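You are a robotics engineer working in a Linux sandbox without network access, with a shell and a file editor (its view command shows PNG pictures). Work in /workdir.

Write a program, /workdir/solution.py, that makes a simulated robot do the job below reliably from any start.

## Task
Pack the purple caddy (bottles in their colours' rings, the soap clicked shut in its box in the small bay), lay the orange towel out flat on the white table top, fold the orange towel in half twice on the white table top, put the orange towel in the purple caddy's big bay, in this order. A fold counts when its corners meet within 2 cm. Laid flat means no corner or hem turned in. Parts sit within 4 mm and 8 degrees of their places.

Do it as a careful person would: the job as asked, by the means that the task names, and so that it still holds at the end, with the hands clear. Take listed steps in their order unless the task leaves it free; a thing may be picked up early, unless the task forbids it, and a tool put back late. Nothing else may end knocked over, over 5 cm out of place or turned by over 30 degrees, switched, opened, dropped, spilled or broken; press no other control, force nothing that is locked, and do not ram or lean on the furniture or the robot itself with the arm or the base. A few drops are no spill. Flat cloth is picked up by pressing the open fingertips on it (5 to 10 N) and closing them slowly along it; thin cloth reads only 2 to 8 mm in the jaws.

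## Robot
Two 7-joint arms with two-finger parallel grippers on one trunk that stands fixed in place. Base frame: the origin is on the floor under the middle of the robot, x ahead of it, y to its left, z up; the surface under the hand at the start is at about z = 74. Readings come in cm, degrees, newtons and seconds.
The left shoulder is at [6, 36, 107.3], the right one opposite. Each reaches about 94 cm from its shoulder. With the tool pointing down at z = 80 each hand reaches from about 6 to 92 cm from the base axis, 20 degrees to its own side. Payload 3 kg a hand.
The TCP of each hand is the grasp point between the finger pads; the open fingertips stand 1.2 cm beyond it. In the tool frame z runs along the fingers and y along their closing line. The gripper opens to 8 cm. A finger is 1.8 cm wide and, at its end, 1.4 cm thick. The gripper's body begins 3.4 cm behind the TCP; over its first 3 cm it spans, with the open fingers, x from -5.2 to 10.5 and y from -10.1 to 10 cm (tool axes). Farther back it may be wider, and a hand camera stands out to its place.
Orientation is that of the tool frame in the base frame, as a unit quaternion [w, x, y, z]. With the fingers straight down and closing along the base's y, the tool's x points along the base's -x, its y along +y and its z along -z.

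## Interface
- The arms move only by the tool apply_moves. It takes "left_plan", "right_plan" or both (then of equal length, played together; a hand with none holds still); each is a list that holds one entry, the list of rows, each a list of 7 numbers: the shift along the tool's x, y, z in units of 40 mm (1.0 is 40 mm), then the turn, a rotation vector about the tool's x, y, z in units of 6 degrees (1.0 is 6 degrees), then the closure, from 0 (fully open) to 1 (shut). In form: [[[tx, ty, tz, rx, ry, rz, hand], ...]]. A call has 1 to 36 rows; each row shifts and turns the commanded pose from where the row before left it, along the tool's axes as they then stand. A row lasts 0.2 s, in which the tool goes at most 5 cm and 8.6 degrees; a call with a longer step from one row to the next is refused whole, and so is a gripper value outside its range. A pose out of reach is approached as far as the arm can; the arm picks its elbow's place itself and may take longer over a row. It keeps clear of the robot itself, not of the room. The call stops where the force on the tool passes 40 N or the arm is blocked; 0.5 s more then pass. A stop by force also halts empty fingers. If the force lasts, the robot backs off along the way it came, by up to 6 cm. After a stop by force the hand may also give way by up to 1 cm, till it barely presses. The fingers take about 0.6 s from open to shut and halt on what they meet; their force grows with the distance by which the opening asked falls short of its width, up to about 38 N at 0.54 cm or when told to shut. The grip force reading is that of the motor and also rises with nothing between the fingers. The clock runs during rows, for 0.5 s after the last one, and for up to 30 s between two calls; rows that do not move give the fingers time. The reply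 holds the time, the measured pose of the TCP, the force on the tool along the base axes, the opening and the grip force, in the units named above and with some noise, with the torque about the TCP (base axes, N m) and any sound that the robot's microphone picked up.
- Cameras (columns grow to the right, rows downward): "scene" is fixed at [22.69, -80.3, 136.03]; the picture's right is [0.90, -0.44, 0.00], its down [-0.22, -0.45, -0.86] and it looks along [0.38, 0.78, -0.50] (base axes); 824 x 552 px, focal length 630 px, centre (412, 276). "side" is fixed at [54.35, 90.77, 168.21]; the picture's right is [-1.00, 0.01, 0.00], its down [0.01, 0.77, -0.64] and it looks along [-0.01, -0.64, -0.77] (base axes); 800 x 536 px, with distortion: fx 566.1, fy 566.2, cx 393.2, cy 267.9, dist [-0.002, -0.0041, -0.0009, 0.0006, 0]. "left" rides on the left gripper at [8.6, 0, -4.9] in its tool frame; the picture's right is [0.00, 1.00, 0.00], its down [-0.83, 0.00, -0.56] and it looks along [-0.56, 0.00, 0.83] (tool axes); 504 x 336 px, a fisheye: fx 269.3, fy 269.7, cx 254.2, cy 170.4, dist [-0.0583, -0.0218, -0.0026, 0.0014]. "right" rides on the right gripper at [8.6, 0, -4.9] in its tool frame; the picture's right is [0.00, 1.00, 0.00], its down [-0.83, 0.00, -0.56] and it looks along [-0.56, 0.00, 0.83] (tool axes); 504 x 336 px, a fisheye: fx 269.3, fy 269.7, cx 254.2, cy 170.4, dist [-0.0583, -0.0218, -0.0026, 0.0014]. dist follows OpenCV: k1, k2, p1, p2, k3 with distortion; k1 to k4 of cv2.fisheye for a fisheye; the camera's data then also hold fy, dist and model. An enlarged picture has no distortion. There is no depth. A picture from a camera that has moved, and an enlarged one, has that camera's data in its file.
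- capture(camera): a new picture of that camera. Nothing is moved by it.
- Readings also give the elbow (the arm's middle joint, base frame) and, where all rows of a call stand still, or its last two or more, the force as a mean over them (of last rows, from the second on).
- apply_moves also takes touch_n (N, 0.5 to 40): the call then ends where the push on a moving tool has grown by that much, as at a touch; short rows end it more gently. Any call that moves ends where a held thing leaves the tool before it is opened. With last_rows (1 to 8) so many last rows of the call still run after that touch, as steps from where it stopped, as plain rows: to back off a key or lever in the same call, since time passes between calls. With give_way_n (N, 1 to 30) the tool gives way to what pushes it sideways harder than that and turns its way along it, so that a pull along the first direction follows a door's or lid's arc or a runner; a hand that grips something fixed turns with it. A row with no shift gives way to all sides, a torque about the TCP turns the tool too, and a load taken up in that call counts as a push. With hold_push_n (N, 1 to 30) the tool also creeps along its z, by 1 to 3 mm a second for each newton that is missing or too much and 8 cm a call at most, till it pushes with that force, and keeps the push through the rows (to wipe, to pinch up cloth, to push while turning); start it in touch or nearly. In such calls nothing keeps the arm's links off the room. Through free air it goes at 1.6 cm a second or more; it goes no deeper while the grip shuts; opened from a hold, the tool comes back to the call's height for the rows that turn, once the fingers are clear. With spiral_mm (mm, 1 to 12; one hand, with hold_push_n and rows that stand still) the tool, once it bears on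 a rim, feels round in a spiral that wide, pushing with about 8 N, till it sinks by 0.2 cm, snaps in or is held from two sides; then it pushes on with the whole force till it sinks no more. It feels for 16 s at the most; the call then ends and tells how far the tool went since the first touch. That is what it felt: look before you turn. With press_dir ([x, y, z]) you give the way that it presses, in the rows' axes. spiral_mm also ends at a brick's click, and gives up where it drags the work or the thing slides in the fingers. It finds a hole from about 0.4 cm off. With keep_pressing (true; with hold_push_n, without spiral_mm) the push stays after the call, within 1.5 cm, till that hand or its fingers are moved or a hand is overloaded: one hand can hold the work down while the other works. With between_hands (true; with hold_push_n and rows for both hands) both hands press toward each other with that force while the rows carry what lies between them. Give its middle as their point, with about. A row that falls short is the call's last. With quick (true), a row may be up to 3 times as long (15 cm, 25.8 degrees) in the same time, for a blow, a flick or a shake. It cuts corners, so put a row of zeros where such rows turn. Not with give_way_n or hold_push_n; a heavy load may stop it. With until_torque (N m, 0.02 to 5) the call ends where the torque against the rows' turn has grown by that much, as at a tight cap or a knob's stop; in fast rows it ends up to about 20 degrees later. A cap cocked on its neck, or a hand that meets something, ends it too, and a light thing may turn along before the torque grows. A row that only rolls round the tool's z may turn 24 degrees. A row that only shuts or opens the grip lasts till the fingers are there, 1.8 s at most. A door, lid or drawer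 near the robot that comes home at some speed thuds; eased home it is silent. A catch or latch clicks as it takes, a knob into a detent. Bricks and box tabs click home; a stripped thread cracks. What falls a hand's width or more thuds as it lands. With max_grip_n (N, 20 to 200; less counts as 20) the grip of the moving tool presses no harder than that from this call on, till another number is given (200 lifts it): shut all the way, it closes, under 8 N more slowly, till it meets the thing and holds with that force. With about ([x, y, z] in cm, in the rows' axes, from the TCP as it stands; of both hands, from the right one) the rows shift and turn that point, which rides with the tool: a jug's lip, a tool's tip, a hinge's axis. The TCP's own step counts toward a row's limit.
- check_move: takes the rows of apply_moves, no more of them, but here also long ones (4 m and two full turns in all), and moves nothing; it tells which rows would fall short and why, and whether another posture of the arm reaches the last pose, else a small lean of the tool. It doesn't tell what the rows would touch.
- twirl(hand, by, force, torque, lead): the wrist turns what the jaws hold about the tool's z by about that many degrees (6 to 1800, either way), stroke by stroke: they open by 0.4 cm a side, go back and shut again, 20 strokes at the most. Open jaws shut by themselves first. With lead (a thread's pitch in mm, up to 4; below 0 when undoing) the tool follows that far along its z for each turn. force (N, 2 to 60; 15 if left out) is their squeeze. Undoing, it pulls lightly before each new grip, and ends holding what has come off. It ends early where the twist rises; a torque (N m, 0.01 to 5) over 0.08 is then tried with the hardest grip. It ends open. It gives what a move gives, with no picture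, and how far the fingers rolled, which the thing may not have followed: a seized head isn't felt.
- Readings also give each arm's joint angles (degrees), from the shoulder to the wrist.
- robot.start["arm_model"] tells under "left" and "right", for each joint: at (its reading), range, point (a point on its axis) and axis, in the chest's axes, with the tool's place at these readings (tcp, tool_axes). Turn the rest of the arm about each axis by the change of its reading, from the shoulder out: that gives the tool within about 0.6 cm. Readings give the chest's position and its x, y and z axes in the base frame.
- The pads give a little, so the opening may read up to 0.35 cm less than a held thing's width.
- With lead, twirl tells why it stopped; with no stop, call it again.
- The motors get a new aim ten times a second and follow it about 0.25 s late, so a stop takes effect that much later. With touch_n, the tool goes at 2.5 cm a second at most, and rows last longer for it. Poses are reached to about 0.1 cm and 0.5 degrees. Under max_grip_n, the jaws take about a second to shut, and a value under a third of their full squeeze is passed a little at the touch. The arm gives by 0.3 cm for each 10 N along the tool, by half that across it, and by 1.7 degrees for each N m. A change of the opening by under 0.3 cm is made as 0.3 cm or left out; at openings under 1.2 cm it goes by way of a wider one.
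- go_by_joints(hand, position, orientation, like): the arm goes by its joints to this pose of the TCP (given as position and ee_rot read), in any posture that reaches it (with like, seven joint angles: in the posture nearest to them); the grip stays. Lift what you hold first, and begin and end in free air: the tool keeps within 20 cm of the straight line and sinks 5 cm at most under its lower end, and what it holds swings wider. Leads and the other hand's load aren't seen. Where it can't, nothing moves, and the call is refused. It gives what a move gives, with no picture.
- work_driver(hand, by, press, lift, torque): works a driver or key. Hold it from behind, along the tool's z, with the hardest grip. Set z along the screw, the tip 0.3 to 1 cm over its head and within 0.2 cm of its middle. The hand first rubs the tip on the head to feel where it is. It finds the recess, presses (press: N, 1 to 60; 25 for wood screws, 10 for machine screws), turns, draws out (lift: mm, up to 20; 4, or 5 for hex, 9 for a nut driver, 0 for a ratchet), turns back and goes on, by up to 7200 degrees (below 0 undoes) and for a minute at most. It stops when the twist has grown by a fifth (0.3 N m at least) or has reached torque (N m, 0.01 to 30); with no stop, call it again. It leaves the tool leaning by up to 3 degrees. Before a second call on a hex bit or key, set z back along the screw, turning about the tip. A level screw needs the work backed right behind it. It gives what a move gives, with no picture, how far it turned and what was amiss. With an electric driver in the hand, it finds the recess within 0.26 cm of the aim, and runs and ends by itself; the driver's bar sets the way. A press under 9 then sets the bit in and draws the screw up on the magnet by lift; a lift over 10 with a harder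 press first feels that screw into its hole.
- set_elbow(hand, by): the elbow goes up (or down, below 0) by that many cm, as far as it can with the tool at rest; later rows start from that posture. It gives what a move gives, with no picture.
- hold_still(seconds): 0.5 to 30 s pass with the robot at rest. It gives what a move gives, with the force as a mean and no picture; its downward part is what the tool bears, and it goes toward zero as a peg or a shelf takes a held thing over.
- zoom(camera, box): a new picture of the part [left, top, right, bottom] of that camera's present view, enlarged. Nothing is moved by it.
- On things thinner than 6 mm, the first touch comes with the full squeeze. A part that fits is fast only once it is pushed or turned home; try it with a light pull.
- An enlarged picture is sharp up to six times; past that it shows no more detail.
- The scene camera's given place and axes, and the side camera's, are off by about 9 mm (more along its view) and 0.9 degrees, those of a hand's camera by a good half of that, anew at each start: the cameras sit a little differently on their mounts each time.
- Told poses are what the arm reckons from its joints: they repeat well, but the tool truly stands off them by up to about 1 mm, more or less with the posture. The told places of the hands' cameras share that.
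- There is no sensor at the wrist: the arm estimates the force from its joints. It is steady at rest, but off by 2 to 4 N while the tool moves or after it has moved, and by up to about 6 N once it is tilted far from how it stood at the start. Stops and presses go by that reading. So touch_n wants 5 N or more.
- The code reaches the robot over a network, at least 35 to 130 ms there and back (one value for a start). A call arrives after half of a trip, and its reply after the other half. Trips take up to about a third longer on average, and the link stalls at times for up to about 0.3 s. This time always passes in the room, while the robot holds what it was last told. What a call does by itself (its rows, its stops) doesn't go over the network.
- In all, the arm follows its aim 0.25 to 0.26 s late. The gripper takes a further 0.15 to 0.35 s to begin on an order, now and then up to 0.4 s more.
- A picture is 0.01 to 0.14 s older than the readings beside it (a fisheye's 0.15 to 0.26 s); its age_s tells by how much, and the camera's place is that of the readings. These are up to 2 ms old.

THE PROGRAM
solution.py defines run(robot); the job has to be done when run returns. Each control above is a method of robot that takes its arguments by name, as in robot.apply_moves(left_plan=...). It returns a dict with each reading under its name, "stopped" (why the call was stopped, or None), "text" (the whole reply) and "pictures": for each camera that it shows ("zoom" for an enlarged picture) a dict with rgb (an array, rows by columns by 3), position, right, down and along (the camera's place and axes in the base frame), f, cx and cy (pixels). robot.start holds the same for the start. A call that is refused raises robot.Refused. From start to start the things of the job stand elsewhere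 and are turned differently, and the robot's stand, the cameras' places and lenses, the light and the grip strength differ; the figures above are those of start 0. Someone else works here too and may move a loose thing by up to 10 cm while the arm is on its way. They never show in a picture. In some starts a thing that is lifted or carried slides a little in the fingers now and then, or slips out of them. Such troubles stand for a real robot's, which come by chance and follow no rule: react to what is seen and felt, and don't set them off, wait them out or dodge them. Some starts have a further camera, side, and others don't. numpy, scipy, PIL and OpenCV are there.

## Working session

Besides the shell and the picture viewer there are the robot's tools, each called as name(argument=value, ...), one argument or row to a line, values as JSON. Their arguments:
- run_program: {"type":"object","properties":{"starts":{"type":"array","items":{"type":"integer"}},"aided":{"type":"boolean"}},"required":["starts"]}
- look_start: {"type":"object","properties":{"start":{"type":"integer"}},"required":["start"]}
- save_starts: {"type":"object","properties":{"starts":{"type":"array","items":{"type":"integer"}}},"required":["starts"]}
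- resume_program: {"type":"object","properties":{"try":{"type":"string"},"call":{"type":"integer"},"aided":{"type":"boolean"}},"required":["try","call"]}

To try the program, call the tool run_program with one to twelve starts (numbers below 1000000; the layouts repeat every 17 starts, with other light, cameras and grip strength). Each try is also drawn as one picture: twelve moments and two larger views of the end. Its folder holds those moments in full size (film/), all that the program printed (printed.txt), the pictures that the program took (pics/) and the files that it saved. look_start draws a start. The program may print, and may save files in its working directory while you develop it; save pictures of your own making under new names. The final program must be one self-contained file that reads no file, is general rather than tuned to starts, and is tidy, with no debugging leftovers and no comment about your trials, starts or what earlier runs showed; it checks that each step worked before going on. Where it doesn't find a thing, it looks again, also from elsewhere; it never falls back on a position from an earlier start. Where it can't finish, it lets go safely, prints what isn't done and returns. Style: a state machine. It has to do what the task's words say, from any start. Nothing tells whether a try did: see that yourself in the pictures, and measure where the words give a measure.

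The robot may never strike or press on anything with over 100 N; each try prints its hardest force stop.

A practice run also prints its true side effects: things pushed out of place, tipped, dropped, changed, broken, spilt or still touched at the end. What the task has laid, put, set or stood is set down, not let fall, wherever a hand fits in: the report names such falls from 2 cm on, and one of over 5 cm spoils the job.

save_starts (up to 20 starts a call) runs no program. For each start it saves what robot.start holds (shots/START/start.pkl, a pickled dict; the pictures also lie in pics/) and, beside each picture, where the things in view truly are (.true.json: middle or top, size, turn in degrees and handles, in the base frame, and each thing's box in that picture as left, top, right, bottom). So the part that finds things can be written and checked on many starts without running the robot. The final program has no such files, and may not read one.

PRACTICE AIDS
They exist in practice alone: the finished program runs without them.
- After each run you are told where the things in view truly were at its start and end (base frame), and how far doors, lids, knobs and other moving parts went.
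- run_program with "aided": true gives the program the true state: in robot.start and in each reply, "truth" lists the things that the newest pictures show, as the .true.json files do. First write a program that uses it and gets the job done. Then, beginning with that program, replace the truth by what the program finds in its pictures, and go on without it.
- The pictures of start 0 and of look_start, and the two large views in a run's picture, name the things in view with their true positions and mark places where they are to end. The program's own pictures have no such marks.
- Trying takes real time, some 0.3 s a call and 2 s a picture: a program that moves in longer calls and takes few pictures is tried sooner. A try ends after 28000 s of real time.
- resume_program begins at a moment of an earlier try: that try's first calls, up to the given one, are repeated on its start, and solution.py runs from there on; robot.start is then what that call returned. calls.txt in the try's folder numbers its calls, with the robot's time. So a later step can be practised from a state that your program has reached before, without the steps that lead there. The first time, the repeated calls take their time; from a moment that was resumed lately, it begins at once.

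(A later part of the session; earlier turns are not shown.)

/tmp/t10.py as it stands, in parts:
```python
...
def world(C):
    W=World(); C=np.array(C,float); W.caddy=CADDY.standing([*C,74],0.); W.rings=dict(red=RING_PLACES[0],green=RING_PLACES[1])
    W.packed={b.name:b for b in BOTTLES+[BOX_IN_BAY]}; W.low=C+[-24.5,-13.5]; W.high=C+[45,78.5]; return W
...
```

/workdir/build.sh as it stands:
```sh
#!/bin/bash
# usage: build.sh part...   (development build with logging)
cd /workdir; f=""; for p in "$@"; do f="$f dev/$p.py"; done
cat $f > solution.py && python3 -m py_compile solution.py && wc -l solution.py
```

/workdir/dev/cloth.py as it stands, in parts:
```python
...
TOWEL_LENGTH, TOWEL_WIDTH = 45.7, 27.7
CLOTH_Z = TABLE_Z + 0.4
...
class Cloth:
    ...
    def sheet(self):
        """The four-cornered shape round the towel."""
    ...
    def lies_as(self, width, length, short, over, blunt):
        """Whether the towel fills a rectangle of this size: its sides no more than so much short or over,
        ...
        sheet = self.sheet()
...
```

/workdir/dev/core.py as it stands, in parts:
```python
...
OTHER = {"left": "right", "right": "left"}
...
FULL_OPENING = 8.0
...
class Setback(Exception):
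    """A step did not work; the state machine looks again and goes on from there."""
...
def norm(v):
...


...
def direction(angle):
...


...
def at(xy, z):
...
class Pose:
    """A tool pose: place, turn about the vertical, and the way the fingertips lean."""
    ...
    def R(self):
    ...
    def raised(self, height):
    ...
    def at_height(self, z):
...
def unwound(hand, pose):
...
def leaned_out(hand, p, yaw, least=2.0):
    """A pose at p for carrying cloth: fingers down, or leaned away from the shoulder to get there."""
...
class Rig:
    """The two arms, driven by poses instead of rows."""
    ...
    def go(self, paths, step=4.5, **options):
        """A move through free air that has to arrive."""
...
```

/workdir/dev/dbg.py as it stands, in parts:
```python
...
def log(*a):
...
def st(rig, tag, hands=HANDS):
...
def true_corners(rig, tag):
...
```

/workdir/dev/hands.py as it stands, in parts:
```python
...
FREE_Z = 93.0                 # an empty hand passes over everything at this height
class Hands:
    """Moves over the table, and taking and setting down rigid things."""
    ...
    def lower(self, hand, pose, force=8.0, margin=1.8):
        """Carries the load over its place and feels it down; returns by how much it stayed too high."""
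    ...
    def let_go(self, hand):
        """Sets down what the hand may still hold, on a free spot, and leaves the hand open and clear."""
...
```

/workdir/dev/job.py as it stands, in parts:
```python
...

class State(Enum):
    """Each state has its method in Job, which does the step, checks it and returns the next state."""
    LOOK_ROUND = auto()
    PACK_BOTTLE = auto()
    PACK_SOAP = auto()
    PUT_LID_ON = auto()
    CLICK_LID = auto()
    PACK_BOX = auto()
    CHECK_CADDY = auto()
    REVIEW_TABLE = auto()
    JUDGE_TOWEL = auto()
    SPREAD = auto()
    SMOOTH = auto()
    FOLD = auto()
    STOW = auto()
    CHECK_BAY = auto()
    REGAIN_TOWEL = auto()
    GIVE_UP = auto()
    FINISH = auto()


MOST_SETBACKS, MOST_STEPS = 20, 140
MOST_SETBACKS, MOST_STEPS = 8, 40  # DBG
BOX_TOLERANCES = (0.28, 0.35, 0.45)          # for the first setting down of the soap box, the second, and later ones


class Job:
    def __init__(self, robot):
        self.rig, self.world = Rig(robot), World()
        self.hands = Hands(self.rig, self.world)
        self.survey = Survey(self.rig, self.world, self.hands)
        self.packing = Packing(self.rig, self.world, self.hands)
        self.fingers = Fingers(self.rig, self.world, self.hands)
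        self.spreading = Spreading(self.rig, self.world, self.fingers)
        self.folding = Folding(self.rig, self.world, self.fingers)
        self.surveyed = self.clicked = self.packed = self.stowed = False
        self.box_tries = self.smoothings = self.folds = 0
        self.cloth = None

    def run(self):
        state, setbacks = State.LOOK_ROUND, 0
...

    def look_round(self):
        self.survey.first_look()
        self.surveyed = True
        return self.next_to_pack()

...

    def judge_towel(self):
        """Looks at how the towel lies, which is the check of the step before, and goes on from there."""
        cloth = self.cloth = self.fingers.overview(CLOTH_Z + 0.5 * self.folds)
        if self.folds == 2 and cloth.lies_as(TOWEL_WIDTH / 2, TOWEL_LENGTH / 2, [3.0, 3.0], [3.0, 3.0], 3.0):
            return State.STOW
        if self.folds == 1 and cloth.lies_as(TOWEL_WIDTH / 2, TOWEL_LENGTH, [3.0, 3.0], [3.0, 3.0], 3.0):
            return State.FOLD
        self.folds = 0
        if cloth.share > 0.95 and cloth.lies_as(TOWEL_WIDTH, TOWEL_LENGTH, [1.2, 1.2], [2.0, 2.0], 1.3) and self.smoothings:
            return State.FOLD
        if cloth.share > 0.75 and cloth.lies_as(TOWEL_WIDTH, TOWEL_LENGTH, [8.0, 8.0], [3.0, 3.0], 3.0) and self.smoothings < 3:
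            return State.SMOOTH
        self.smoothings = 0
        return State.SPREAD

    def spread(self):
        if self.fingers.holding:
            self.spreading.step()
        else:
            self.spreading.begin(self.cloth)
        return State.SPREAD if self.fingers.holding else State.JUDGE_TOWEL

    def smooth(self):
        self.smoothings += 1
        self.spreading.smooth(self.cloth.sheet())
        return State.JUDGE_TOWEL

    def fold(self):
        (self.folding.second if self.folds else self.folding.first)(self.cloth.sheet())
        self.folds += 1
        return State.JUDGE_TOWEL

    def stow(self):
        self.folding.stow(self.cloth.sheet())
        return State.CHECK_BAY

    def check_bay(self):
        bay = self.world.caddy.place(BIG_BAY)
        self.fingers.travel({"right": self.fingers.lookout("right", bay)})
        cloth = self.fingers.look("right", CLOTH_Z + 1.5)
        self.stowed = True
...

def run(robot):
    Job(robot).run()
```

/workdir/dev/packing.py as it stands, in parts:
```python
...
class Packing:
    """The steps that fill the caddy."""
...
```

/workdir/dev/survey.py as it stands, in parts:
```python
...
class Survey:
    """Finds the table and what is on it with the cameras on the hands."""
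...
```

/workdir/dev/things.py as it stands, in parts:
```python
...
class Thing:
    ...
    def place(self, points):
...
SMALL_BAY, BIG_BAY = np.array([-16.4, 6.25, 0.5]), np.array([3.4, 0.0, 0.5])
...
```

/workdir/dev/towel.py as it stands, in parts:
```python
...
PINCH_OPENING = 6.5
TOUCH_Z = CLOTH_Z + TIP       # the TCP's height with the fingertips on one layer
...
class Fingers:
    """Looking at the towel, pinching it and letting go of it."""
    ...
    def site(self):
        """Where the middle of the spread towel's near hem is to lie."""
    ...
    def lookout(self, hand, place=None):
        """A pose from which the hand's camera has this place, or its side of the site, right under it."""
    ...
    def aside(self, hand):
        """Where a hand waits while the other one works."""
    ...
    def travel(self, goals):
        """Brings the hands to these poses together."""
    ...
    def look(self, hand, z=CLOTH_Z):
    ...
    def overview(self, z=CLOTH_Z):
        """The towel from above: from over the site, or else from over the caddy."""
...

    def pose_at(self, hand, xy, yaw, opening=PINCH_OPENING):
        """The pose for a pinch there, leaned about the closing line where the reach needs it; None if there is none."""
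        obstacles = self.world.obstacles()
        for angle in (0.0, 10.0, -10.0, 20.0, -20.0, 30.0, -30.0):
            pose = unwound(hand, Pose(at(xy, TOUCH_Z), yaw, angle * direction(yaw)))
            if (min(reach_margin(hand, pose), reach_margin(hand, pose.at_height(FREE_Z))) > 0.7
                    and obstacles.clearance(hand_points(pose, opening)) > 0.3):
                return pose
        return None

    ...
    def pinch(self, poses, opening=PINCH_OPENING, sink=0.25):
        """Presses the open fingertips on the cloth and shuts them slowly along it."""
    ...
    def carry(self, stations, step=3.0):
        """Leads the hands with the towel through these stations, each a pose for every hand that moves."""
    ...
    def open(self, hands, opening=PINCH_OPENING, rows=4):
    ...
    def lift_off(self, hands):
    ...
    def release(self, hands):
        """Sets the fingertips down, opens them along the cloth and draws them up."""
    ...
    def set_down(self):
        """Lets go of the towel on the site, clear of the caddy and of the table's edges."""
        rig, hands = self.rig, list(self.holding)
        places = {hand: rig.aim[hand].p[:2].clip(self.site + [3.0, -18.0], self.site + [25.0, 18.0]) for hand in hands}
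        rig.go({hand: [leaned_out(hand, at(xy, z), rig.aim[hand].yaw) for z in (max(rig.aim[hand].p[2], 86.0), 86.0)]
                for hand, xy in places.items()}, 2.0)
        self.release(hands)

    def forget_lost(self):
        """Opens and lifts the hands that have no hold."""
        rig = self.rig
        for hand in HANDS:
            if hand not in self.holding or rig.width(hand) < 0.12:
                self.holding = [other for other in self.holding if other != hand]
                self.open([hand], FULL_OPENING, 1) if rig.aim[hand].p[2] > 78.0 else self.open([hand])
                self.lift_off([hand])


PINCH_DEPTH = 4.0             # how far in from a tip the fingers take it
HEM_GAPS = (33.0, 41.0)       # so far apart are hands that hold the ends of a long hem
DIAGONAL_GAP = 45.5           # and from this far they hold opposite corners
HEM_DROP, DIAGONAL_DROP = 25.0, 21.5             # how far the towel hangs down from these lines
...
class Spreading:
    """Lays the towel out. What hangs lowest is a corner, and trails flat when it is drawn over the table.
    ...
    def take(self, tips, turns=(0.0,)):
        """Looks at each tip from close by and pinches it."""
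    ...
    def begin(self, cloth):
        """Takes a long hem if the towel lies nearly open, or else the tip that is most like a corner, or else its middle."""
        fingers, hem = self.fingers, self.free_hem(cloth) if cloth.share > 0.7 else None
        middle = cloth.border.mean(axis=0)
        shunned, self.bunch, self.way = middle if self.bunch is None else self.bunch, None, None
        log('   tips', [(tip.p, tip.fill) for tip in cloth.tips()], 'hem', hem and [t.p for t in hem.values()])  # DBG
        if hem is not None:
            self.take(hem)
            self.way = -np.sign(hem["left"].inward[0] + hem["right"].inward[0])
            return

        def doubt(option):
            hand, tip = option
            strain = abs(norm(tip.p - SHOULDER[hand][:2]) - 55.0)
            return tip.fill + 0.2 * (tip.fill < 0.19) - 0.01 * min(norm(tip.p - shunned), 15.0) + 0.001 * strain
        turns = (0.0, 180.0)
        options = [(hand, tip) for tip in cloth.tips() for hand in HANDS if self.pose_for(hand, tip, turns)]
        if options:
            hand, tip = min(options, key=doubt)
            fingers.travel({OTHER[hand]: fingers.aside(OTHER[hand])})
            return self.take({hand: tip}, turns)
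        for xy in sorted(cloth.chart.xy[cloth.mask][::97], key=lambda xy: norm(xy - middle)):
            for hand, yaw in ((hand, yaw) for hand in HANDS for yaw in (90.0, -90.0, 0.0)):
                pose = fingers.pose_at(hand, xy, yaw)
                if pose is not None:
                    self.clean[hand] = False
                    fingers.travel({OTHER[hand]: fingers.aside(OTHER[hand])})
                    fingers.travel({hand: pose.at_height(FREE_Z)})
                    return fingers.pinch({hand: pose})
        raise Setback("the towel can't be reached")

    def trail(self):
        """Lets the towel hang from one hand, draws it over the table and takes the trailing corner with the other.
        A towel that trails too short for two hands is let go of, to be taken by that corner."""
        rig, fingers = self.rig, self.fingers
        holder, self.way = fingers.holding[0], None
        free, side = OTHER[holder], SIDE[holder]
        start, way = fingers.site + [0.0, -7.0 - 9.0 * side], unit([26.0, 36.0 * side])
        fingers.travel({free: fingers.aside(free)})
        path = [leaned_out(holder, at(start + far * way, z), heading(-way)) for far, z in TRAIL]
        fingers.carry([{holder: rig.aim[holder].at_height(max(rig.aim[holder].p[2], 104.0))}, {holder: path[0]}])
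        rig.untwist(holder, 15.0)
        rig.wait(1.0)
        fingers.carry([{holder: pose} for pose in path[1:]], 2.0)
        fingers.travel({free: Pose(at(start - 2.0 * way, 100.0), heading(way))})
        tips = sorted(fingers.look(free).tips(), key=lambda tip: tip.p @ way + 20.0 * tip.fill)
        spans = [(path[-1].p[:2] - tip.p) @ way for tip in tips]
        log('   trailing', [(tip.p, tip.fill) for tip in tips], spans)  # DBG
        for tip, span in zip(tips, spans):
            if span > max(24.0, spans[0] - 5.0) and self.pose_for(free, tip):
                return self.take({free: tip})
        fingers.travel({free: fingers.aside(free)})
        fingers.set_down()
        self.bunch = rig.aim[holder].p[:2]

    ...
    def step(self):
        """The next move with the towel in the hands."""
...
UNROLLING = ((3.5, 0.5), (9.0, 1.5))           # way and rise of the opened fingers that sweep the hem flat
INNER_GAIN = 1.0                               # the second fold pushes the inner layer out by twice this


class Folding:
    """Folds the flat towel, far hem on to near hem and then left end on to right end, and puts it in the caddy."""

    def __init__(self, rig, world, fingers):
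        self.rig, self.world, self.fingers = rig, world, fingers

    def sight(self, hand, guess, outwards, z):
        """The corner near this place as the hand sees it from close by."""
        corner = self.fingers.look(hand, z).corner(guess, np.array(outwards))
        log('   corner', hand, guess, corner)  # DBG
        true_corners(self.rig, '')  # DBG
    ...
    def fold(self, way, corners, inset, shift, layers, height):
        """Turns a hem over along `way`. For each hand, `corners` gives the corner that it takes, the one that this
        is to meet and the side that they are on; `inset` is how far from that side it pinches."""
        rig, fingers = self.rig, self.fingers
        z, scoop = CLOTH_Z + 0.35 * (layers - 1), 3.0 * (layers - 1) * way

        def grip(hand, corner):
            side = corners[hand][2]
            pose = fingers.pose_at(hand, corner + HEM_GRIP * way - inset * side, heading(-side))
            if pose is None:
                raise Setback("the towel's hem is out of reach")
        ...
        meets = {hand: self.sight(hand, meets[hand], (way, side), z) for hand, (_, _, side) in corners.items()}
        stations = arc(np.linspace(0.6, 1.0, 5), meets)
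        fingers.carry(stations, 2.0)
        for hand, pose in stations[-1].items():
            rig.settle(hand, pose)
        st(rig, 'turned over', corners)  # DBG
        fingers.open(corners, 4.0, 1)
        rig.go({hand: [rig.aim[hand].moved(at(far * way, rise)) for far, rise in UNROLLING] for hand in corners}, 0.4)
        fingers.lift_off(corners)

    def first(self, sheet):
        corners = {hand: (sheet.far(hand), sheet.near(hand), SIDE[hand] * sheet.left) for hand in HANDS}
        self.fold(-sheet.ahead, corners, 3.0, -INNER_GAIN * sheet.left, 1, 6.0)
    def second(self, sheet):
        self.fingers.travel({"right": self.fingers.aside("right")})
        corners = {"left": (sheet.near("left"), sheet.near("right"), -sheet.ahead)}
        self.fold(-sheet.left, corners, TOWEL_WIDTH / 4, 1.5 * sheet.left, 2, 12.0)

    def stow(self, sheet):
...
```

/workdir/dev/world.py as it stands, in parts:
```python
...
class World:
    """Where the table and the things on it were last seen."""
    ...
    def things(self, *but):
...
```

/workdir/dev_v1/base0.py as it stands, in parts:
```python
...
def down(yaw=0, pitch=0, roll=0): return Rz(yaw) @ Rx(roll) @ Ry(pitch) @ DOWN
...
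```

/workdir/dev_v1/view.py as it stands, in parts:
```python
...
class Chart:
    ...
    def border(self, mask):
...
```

```bash
cd /workdir; grep -n "BIG_BAY\|CADDY_PARTS\|^CADDY\|SMALL_BAY" dev/things.py; python3 - <<'E'
s=open('dev/towel.py').read()

s=s.replace('''    def pose_at(self, hand, xy, yaw, opening=PINCH_OPENING):''','''    def pose_at(self, hand, xy, yaw, opening=PINCH_OPENING, z=TOUCH_Z):''')
s=s.replace("pose = unwound(hand, Pose(at(xy, TOUCH_Z), yaw, angle * direction(yaw)))","pose = unwound(hand, Pose(at(xy, z), yaw, angle * direction(yaw)))")

s=s.replace('''        rig.go({hand: [leaned_out(hand, at(xy, z), rig.aim[hand].yaw) for z in (max(rig.aim[hand].p[2], 86.0), 86.0)]
                for hand, xy in places.items()}, 2.0)
        self.release(hands)
''','''        rig.go({hand: [leaned_out(hand, at(xy, z), rig.aim[hand].yaw) for z in (max(rig.aim[hand].p[2], 86.0), 86.0)]
                for hand, xy in places.items()}, 2.0)
        self.release(hands)

    def take_anywhere(self, cloth, z=TOUCH_Z):
        """Pinches the towel as near its middle as a hand can get; returns that hand."""
        middle = cloth.border.mean(axis=0)
        for xy in sorted(cloth.chart.xy[cloth.mask][::97], key=lambda xy: norm(xy - middle)):
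            for hand, yaw in ((hand, yaw) for hand in reversed(HANDS) for yaw in (0.0, 90.0, -90.0, 180.0)):
                pose = self.pose_at(hand, xy, yaw, z=z)
                if pose is not None:
                    self.travel({OTHER[hand]: self.aside(OTHER[hand])})
                    self.travel({hand: pose.at_height(FREE_Z)})
                    self.pinch({hand: pose.raised(2.0)})
                    return hand
        raise Setback("the towel can't be reached")
''')
s=s.replace('''                self.holding = [other for other in self.holding if other != hand]
                self.open([hand], FULL_OPENING, 1) if rig.aim[hand].p[2] > 78.0 else self.open([hand])
                self.lift_off([hand])
''','''                self.open([hand])
                self.lift_off([hand])
''')
a=s.index("        if options:\n            hand, tip = min(options, key=doubt)"); b=s.index("    def trail(self):")
s=s[:a]+'''        if options:
            hand, tip = min(options, key=doubt)
            fingers.travel({OTHER[hand]: fingers.aside(OTHER[hand])})
            self.take({hand: tip}, turns)
        else:
            fingers.take_anywhere(cloth)

'''+s[b:]
s=s.replace("""        middle = cloth.border.mean(axis=0)
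        shunned, self.bunch, self.way = middle if self.bunch is None else self.bunch, None, None
""","""        shunned = cloth.border.mean(axis=0) if self.bunch is None else self.bunch
        self.way, self.clean, self.bunch = None, dict.fromkeys(HANDS, False), None
""")
s=s.replace('''        fingers.lift_off(corners)

    def first''','''        fingers.lift_off(corners)
        return meets

    def first''')
s=s.replace('''        """Turns a hem over along `way`. For each hand, `corners` gives the corner that it takes, the one that this
        is to meet and the side that they are on; `inset` is how far from that side it pinches."""''','''        """Turns a hem over along `way`. For each hand, `corners` gives the corner that it takes, the one that this
        is to meet and the side that they are on; `inset` is how far from that side it pinches. Returns where they meet."""''')
s=s.replace('''        self.fold(-sheet.left, corners, TOWEL_WIDTH / 4, 1.5 * sheet.left, 2, 12.0)
''','''        meets = self.fold(-sheet.left, corners, TOWEL_WIDTH / 4, 1.5 * sheet.left, 2, 12.0)
        self.brush("left", meets["left"] + 1.8 * sheet.ahead, -sheet.left)

    def brush(self, hand, end, way):
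        """Strokes the shut fingertips close over the top layer, which may have stayed curled back, out to its end."""
        rig = self.rig
        stroke = [leaned_out(hand, at(end + far * way, TOUCH_Z + 2.6), rig.aim[hand].yaw, 1.0) for far in (-12.0, 3.0)]
        rig.opening[hand] = 0.0
        rig.go({hand: [stroke[0].at_height(FREE_Z), stroke[0]]}, 3.0)
        rig.go({hand: stroke[1]}, 0.6)
        self.fingers.lift_off([hand])
''')
s+='''
    def view_of_bay(self):
        fingers = self.fingers
        fingers.travel({"left": fingers.aside("left")})
        fingers.travel({"right": fingers.lookout("right", self.world.caddy.place(BIG_BAY))})
        return fingers.look("right", CLOTH_Z + 1.8)

    def in_bay(self, cloth):
        """The towel's orange as places along and across the big bay, from its middle."""
        caddy = self.world.caddy
        return (cloth.chart.xy[cloth.orange] - caddy.place(BIG_BAY)[:2]) @ caddy.R[:2, :2]

    def on_caddy(self, cloth):
        return (abs(self.in_bay(cloth)) < BIG_BAY_SIZE / 2 + 1.0).all(axis=1).mean() > 0.4

    def check_stowed(self):
        cloth = self.view_of_bay()
        if not cloth.whole or cloth.share < 0.1:
            raise Setback("the towel is not to be seen in the big bay")
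        ends = np.percentile(self.in_bay(cloth), [0.5, 99.5], axis=0)
        size = ends[1] - ends[0]
        log('   stowed', ends, size, cloth.share)  # DBG
        true_corners(self.rig, 'stowed')  # DBG
        if (abs(ends) > BIG_BAY_SIZE / 2 + 0.5).any() or (size < PACKET_SIZES[0]).any() or (size > PACKET_SIZES[1]).any():
            raise Setback("the towel does not lie folded in the big bay")

    def retrieve(self):
        """Takes the towel out of the caddy, or off it, and sets it down on the site."""
        fingers = self.fingers
        hand = fingers.take_anywhere(self.view_of_bay(), TOUCH_Z + 1.6)
        fingers.carry([{hand: leaned_out(hand, at(self.rig.aim[hand].p, 108.0), self.rig.aim[hand].yaw)}], 2.0)
        fingers.set_down()
'''
s=s.replace('''class Folding:''','''class Folding:''').replace('''

class Folding:''','''PACKET_SIZES = ((16.5, 10.5), (26.0, 17.0))    # least and greatest length and width of the folded towel's orange


class Folding:''').replace("twice this\nPACKET","twice this\nPACKET")
open('dev/towel.py','w').write(s)
E
grep -n "INNER_GAIN = " -A4 dev/towel.py
```

```text
95:CADDY = Thing("caddy", "purple", solid((0.0, -19.6, 19.7, 11.14, 0.72), (3.04, -19.88, 19.99, 11.43, 1.2),
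97:CADDY_PARTS = [solid((3.14, -20.0, -12.75, 11.5, 1.0)), solid((0.5, -12.75, 20.0, 11.5, 1.0)),
103:SMALL_BAY, BIG_BAY = np.array([-16.4, 6.25, 0.5]), np.array([3.4, 0.0, 0.5])
350:INNER_GAIN = 1.0                               # the second fold pushes the inner layer out by twice this
351-PACKET_SIZES = ((16.5, 10.5), (26.0, 17.0))    # least and greatest length and width of the folded towel's orange
352-
353-
354-class Folding:
```

```bash
cd /workdir; python3 - <<'E'
s=open('dev/towel.py').read()
s=s.replace("self.pinch({hand: pose.raised(2.0)})","self.pinch({hand: pose})")
open('dev/towel.py','w').write(s)
s=open('dev/things.py').read()
s=s.replace("SMALL_BAY, BIG_BAY = np.array([-16.4, 6.25, 0.5]), np.array([3.4, 0.0, 0.5])\n","SMALL_BAY, BIG_BAY = np.array([-16.4, 6.25, 0.5]), np.array([3.4, 0.0, 0.5])\nBIG_BAY_SIZE = np.array([32.4, 22.2])\n")
open('dev/things.py','w').write(s)
s=open('dev/job.py').read()
a=s.index("class State(Enum)"); b=s.index("    def look_round(self):")
s=s[:a]+'''class State(Enum):
    """Each state has its method in Job, which does the step, checks it and returns the next state."""
    LOOK_ROUND = auto()
    PACK_BOTTLE = auto()
    PACK_SOAP = auto()
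    PUT_LID_ON = auto()
    CLICK_LID = auto()
    PACK_BOX = auto()
    CHECK_CADDY = auto()
    REVIEW_TABLE = auto()
    JUDGE_TOWEL = auto()
    RETRIEVE = auto()
    SPREAD = auto()
    SMOOTH = auto()
    FOLD = auto()
    STOW = auto()
    CHECK_BAY = auto()
    REGAIN_TOWEL = auto()
    GIVE_UP = auto()
    END = auto()


MOST_SETBACKS, MOST_STEPS = 20, 140
MOST_SETBACKS, MOST_STEPS = 8, 44  # DBG
BOX_TOLERANCES = (0.28, 0.35, 0.45)          # for the first setting down of the soap box, the second, and later ones


class Job:
    def __init__(self, robot):
        self.rig, self.world = Rig(robot), World()
        self.hands = Hands(self.rig, self.world)
        self.survey = Survey(self.rig, self.world, self.hands)
        self.packing = Packing(self.rig, self.world, self.hands)
        self.fingers = Fingers(self.rig, self.world, self.hands)
        self.spreading = Spreading(self.rig, self.world, self.fingers)
        self.folding = Folding(self.rig, self.world, self.fingers)
        self.surveyed = self.clicked = self.packed = self.flat = self.stowed = False
        self.box_tries = self.smoothings = self.folds = 0
        self.cloth = None             # the towel as it was last judged

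    def run(self, state=State.LOOK_ROUND):
        steps = setbacks = 0
        while state is not State.END:
            if steps > MOST_STEPS or setbacks > MOST_SETBACKS:
                state = State.GIVE_UP
            steps += 1
            log('STATE', state.name, self.rig.state['time_s'])  # DBG
            try:
                state = getattr(self, state.name.lower())()
            except Exception as setback:        # whatever it was, the hands must not be left as they are
                print(f"{state.name}: {setback}")
                st(self.rig, 'SETBACK ' + repr(setback))  # DBG
                if not isinstance(setback, Setback): log('SETBACK', __import__('traceback').format_exc())  # DBG
                setbacks += 1
                state = self.after_setback(state)
        self.report()

    def after_setback(self, state):
        if state is State.GIVE_UP:
            return State.END
        if not self.packed:
            return State.REVIEW_TABLE if self.surveyed else State.LOOK_ROUND
        return State.REGAIN_TOWEL

'''+s[b:]
a=s.index("    def judge_towel(self):"); b=s.index("def run(robot):")
s=s[:a]+'''    def judge_towel(self):
        """Looks at how the towel lies, which is the check of the step before, and goes on from there."""
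        cloth = self.cloth = self.fingers.overview(CLOTH_Z + 0.5 * self.folds)
        on_table = not self.folding.on_caddy(cloth)
        if on_table and self.folds == 2 and cloth.lies_as(TOWEL_WIDTH / 2, TOWEL_LENGTH / 2, [1.5, 2.0], [1.8, 1.6], 2.5):
            return State.STOW
        if on_table and self.folds == 1 and cloth.lies_as(TOWEL_WIDTH / 2, TOWEL_LENGTH, [1.5, 2.0], [1.3, 2.3], 2.5):
            return State.FOLD
        self.folds = 0
        self.flat = (self.smoothings > 0 and cloth.share > 0.95
                     and cloth.lies_as(TOWEL_WIDTH, TOWEL_LENGTH, [1.2, 1.2], [2.0, 2.0], 1.3))
        if self.flat:
            return State.FOLD
        if cloth.share > 0.75 and cloth.lies_as(TOWEL_WIDTH, TOWEL_LENGTH, [8.0, 8.0], [3.0, 3.0], 3.0) and self.smoothings < 3:
            return State.SMOOTH
        self.smoothings = 0
        return State.SPREAD if on_table else State.RETRIEVE

    def retrieve(self):
        self.folding.retrieve()
        return State.JUDGE_TOWEL

    def spread(self):
        if self.fingers.holding:
            self.spreading.step()
        else:
            self.spreading.begin(self.cloth)
        return State.SPREAD if self.fingers.holding else State.JUDGE_TOWEL

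    def smooth(self):
        self.smoothings += 1
        self.spreading.smooth(self.cloth.sheet())
        return State.JUDGE_TOWEL

    def fold(self):
        (self.folding.second if self.folds else self.folding.first)(self.cloth.sheet())
        self.folds += 1
        return State.JUDGE_TOWEL

    def stow(self):
        self.folding.stow(self.cloth.sheet())
        return State.CHECK_BAY

    def check_bay(self):
        self.folding.check_stowed()
        self.stowed = True
        return State.END

    def regain_towel(self):
        """The spreading goes on from any grip that is left; a towel that was being folded or carried is set down."""
        fingers = self.fingers
        fingers.forget_lost()
        if fingers.holding and self.flat:
            fingers.release(list(fingers.holding))
        return State.SPREAD if fingers.holding else State.JUDGE_TOWEL

    def give_up(self):
        if self.packed:
            self.fingers.forget_lost()
        if self.fingers.holding:
            self.fingers.set_down()
        for hand in HANDS:
            self.hands.let_go(hand)
        return State.END

    def report(self):
        steps = {"packing the caddy": self.packed, "laying the towel flat": self.flat,
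                 "folding it twice": self.folds == 2, "putting it in the big bay": self.stowed}
        undone = [step for step, done in steps.items() if not done]
        print("Not done: " + ", ".join(undone) + "." if undone else "The job is done.")


'''+s[b:]
open('dev/job.py','w').write(s)
E
./build.sh core view things plan world hands survey packing cloth towel dbg job
```

```text
2350 solution.py
```

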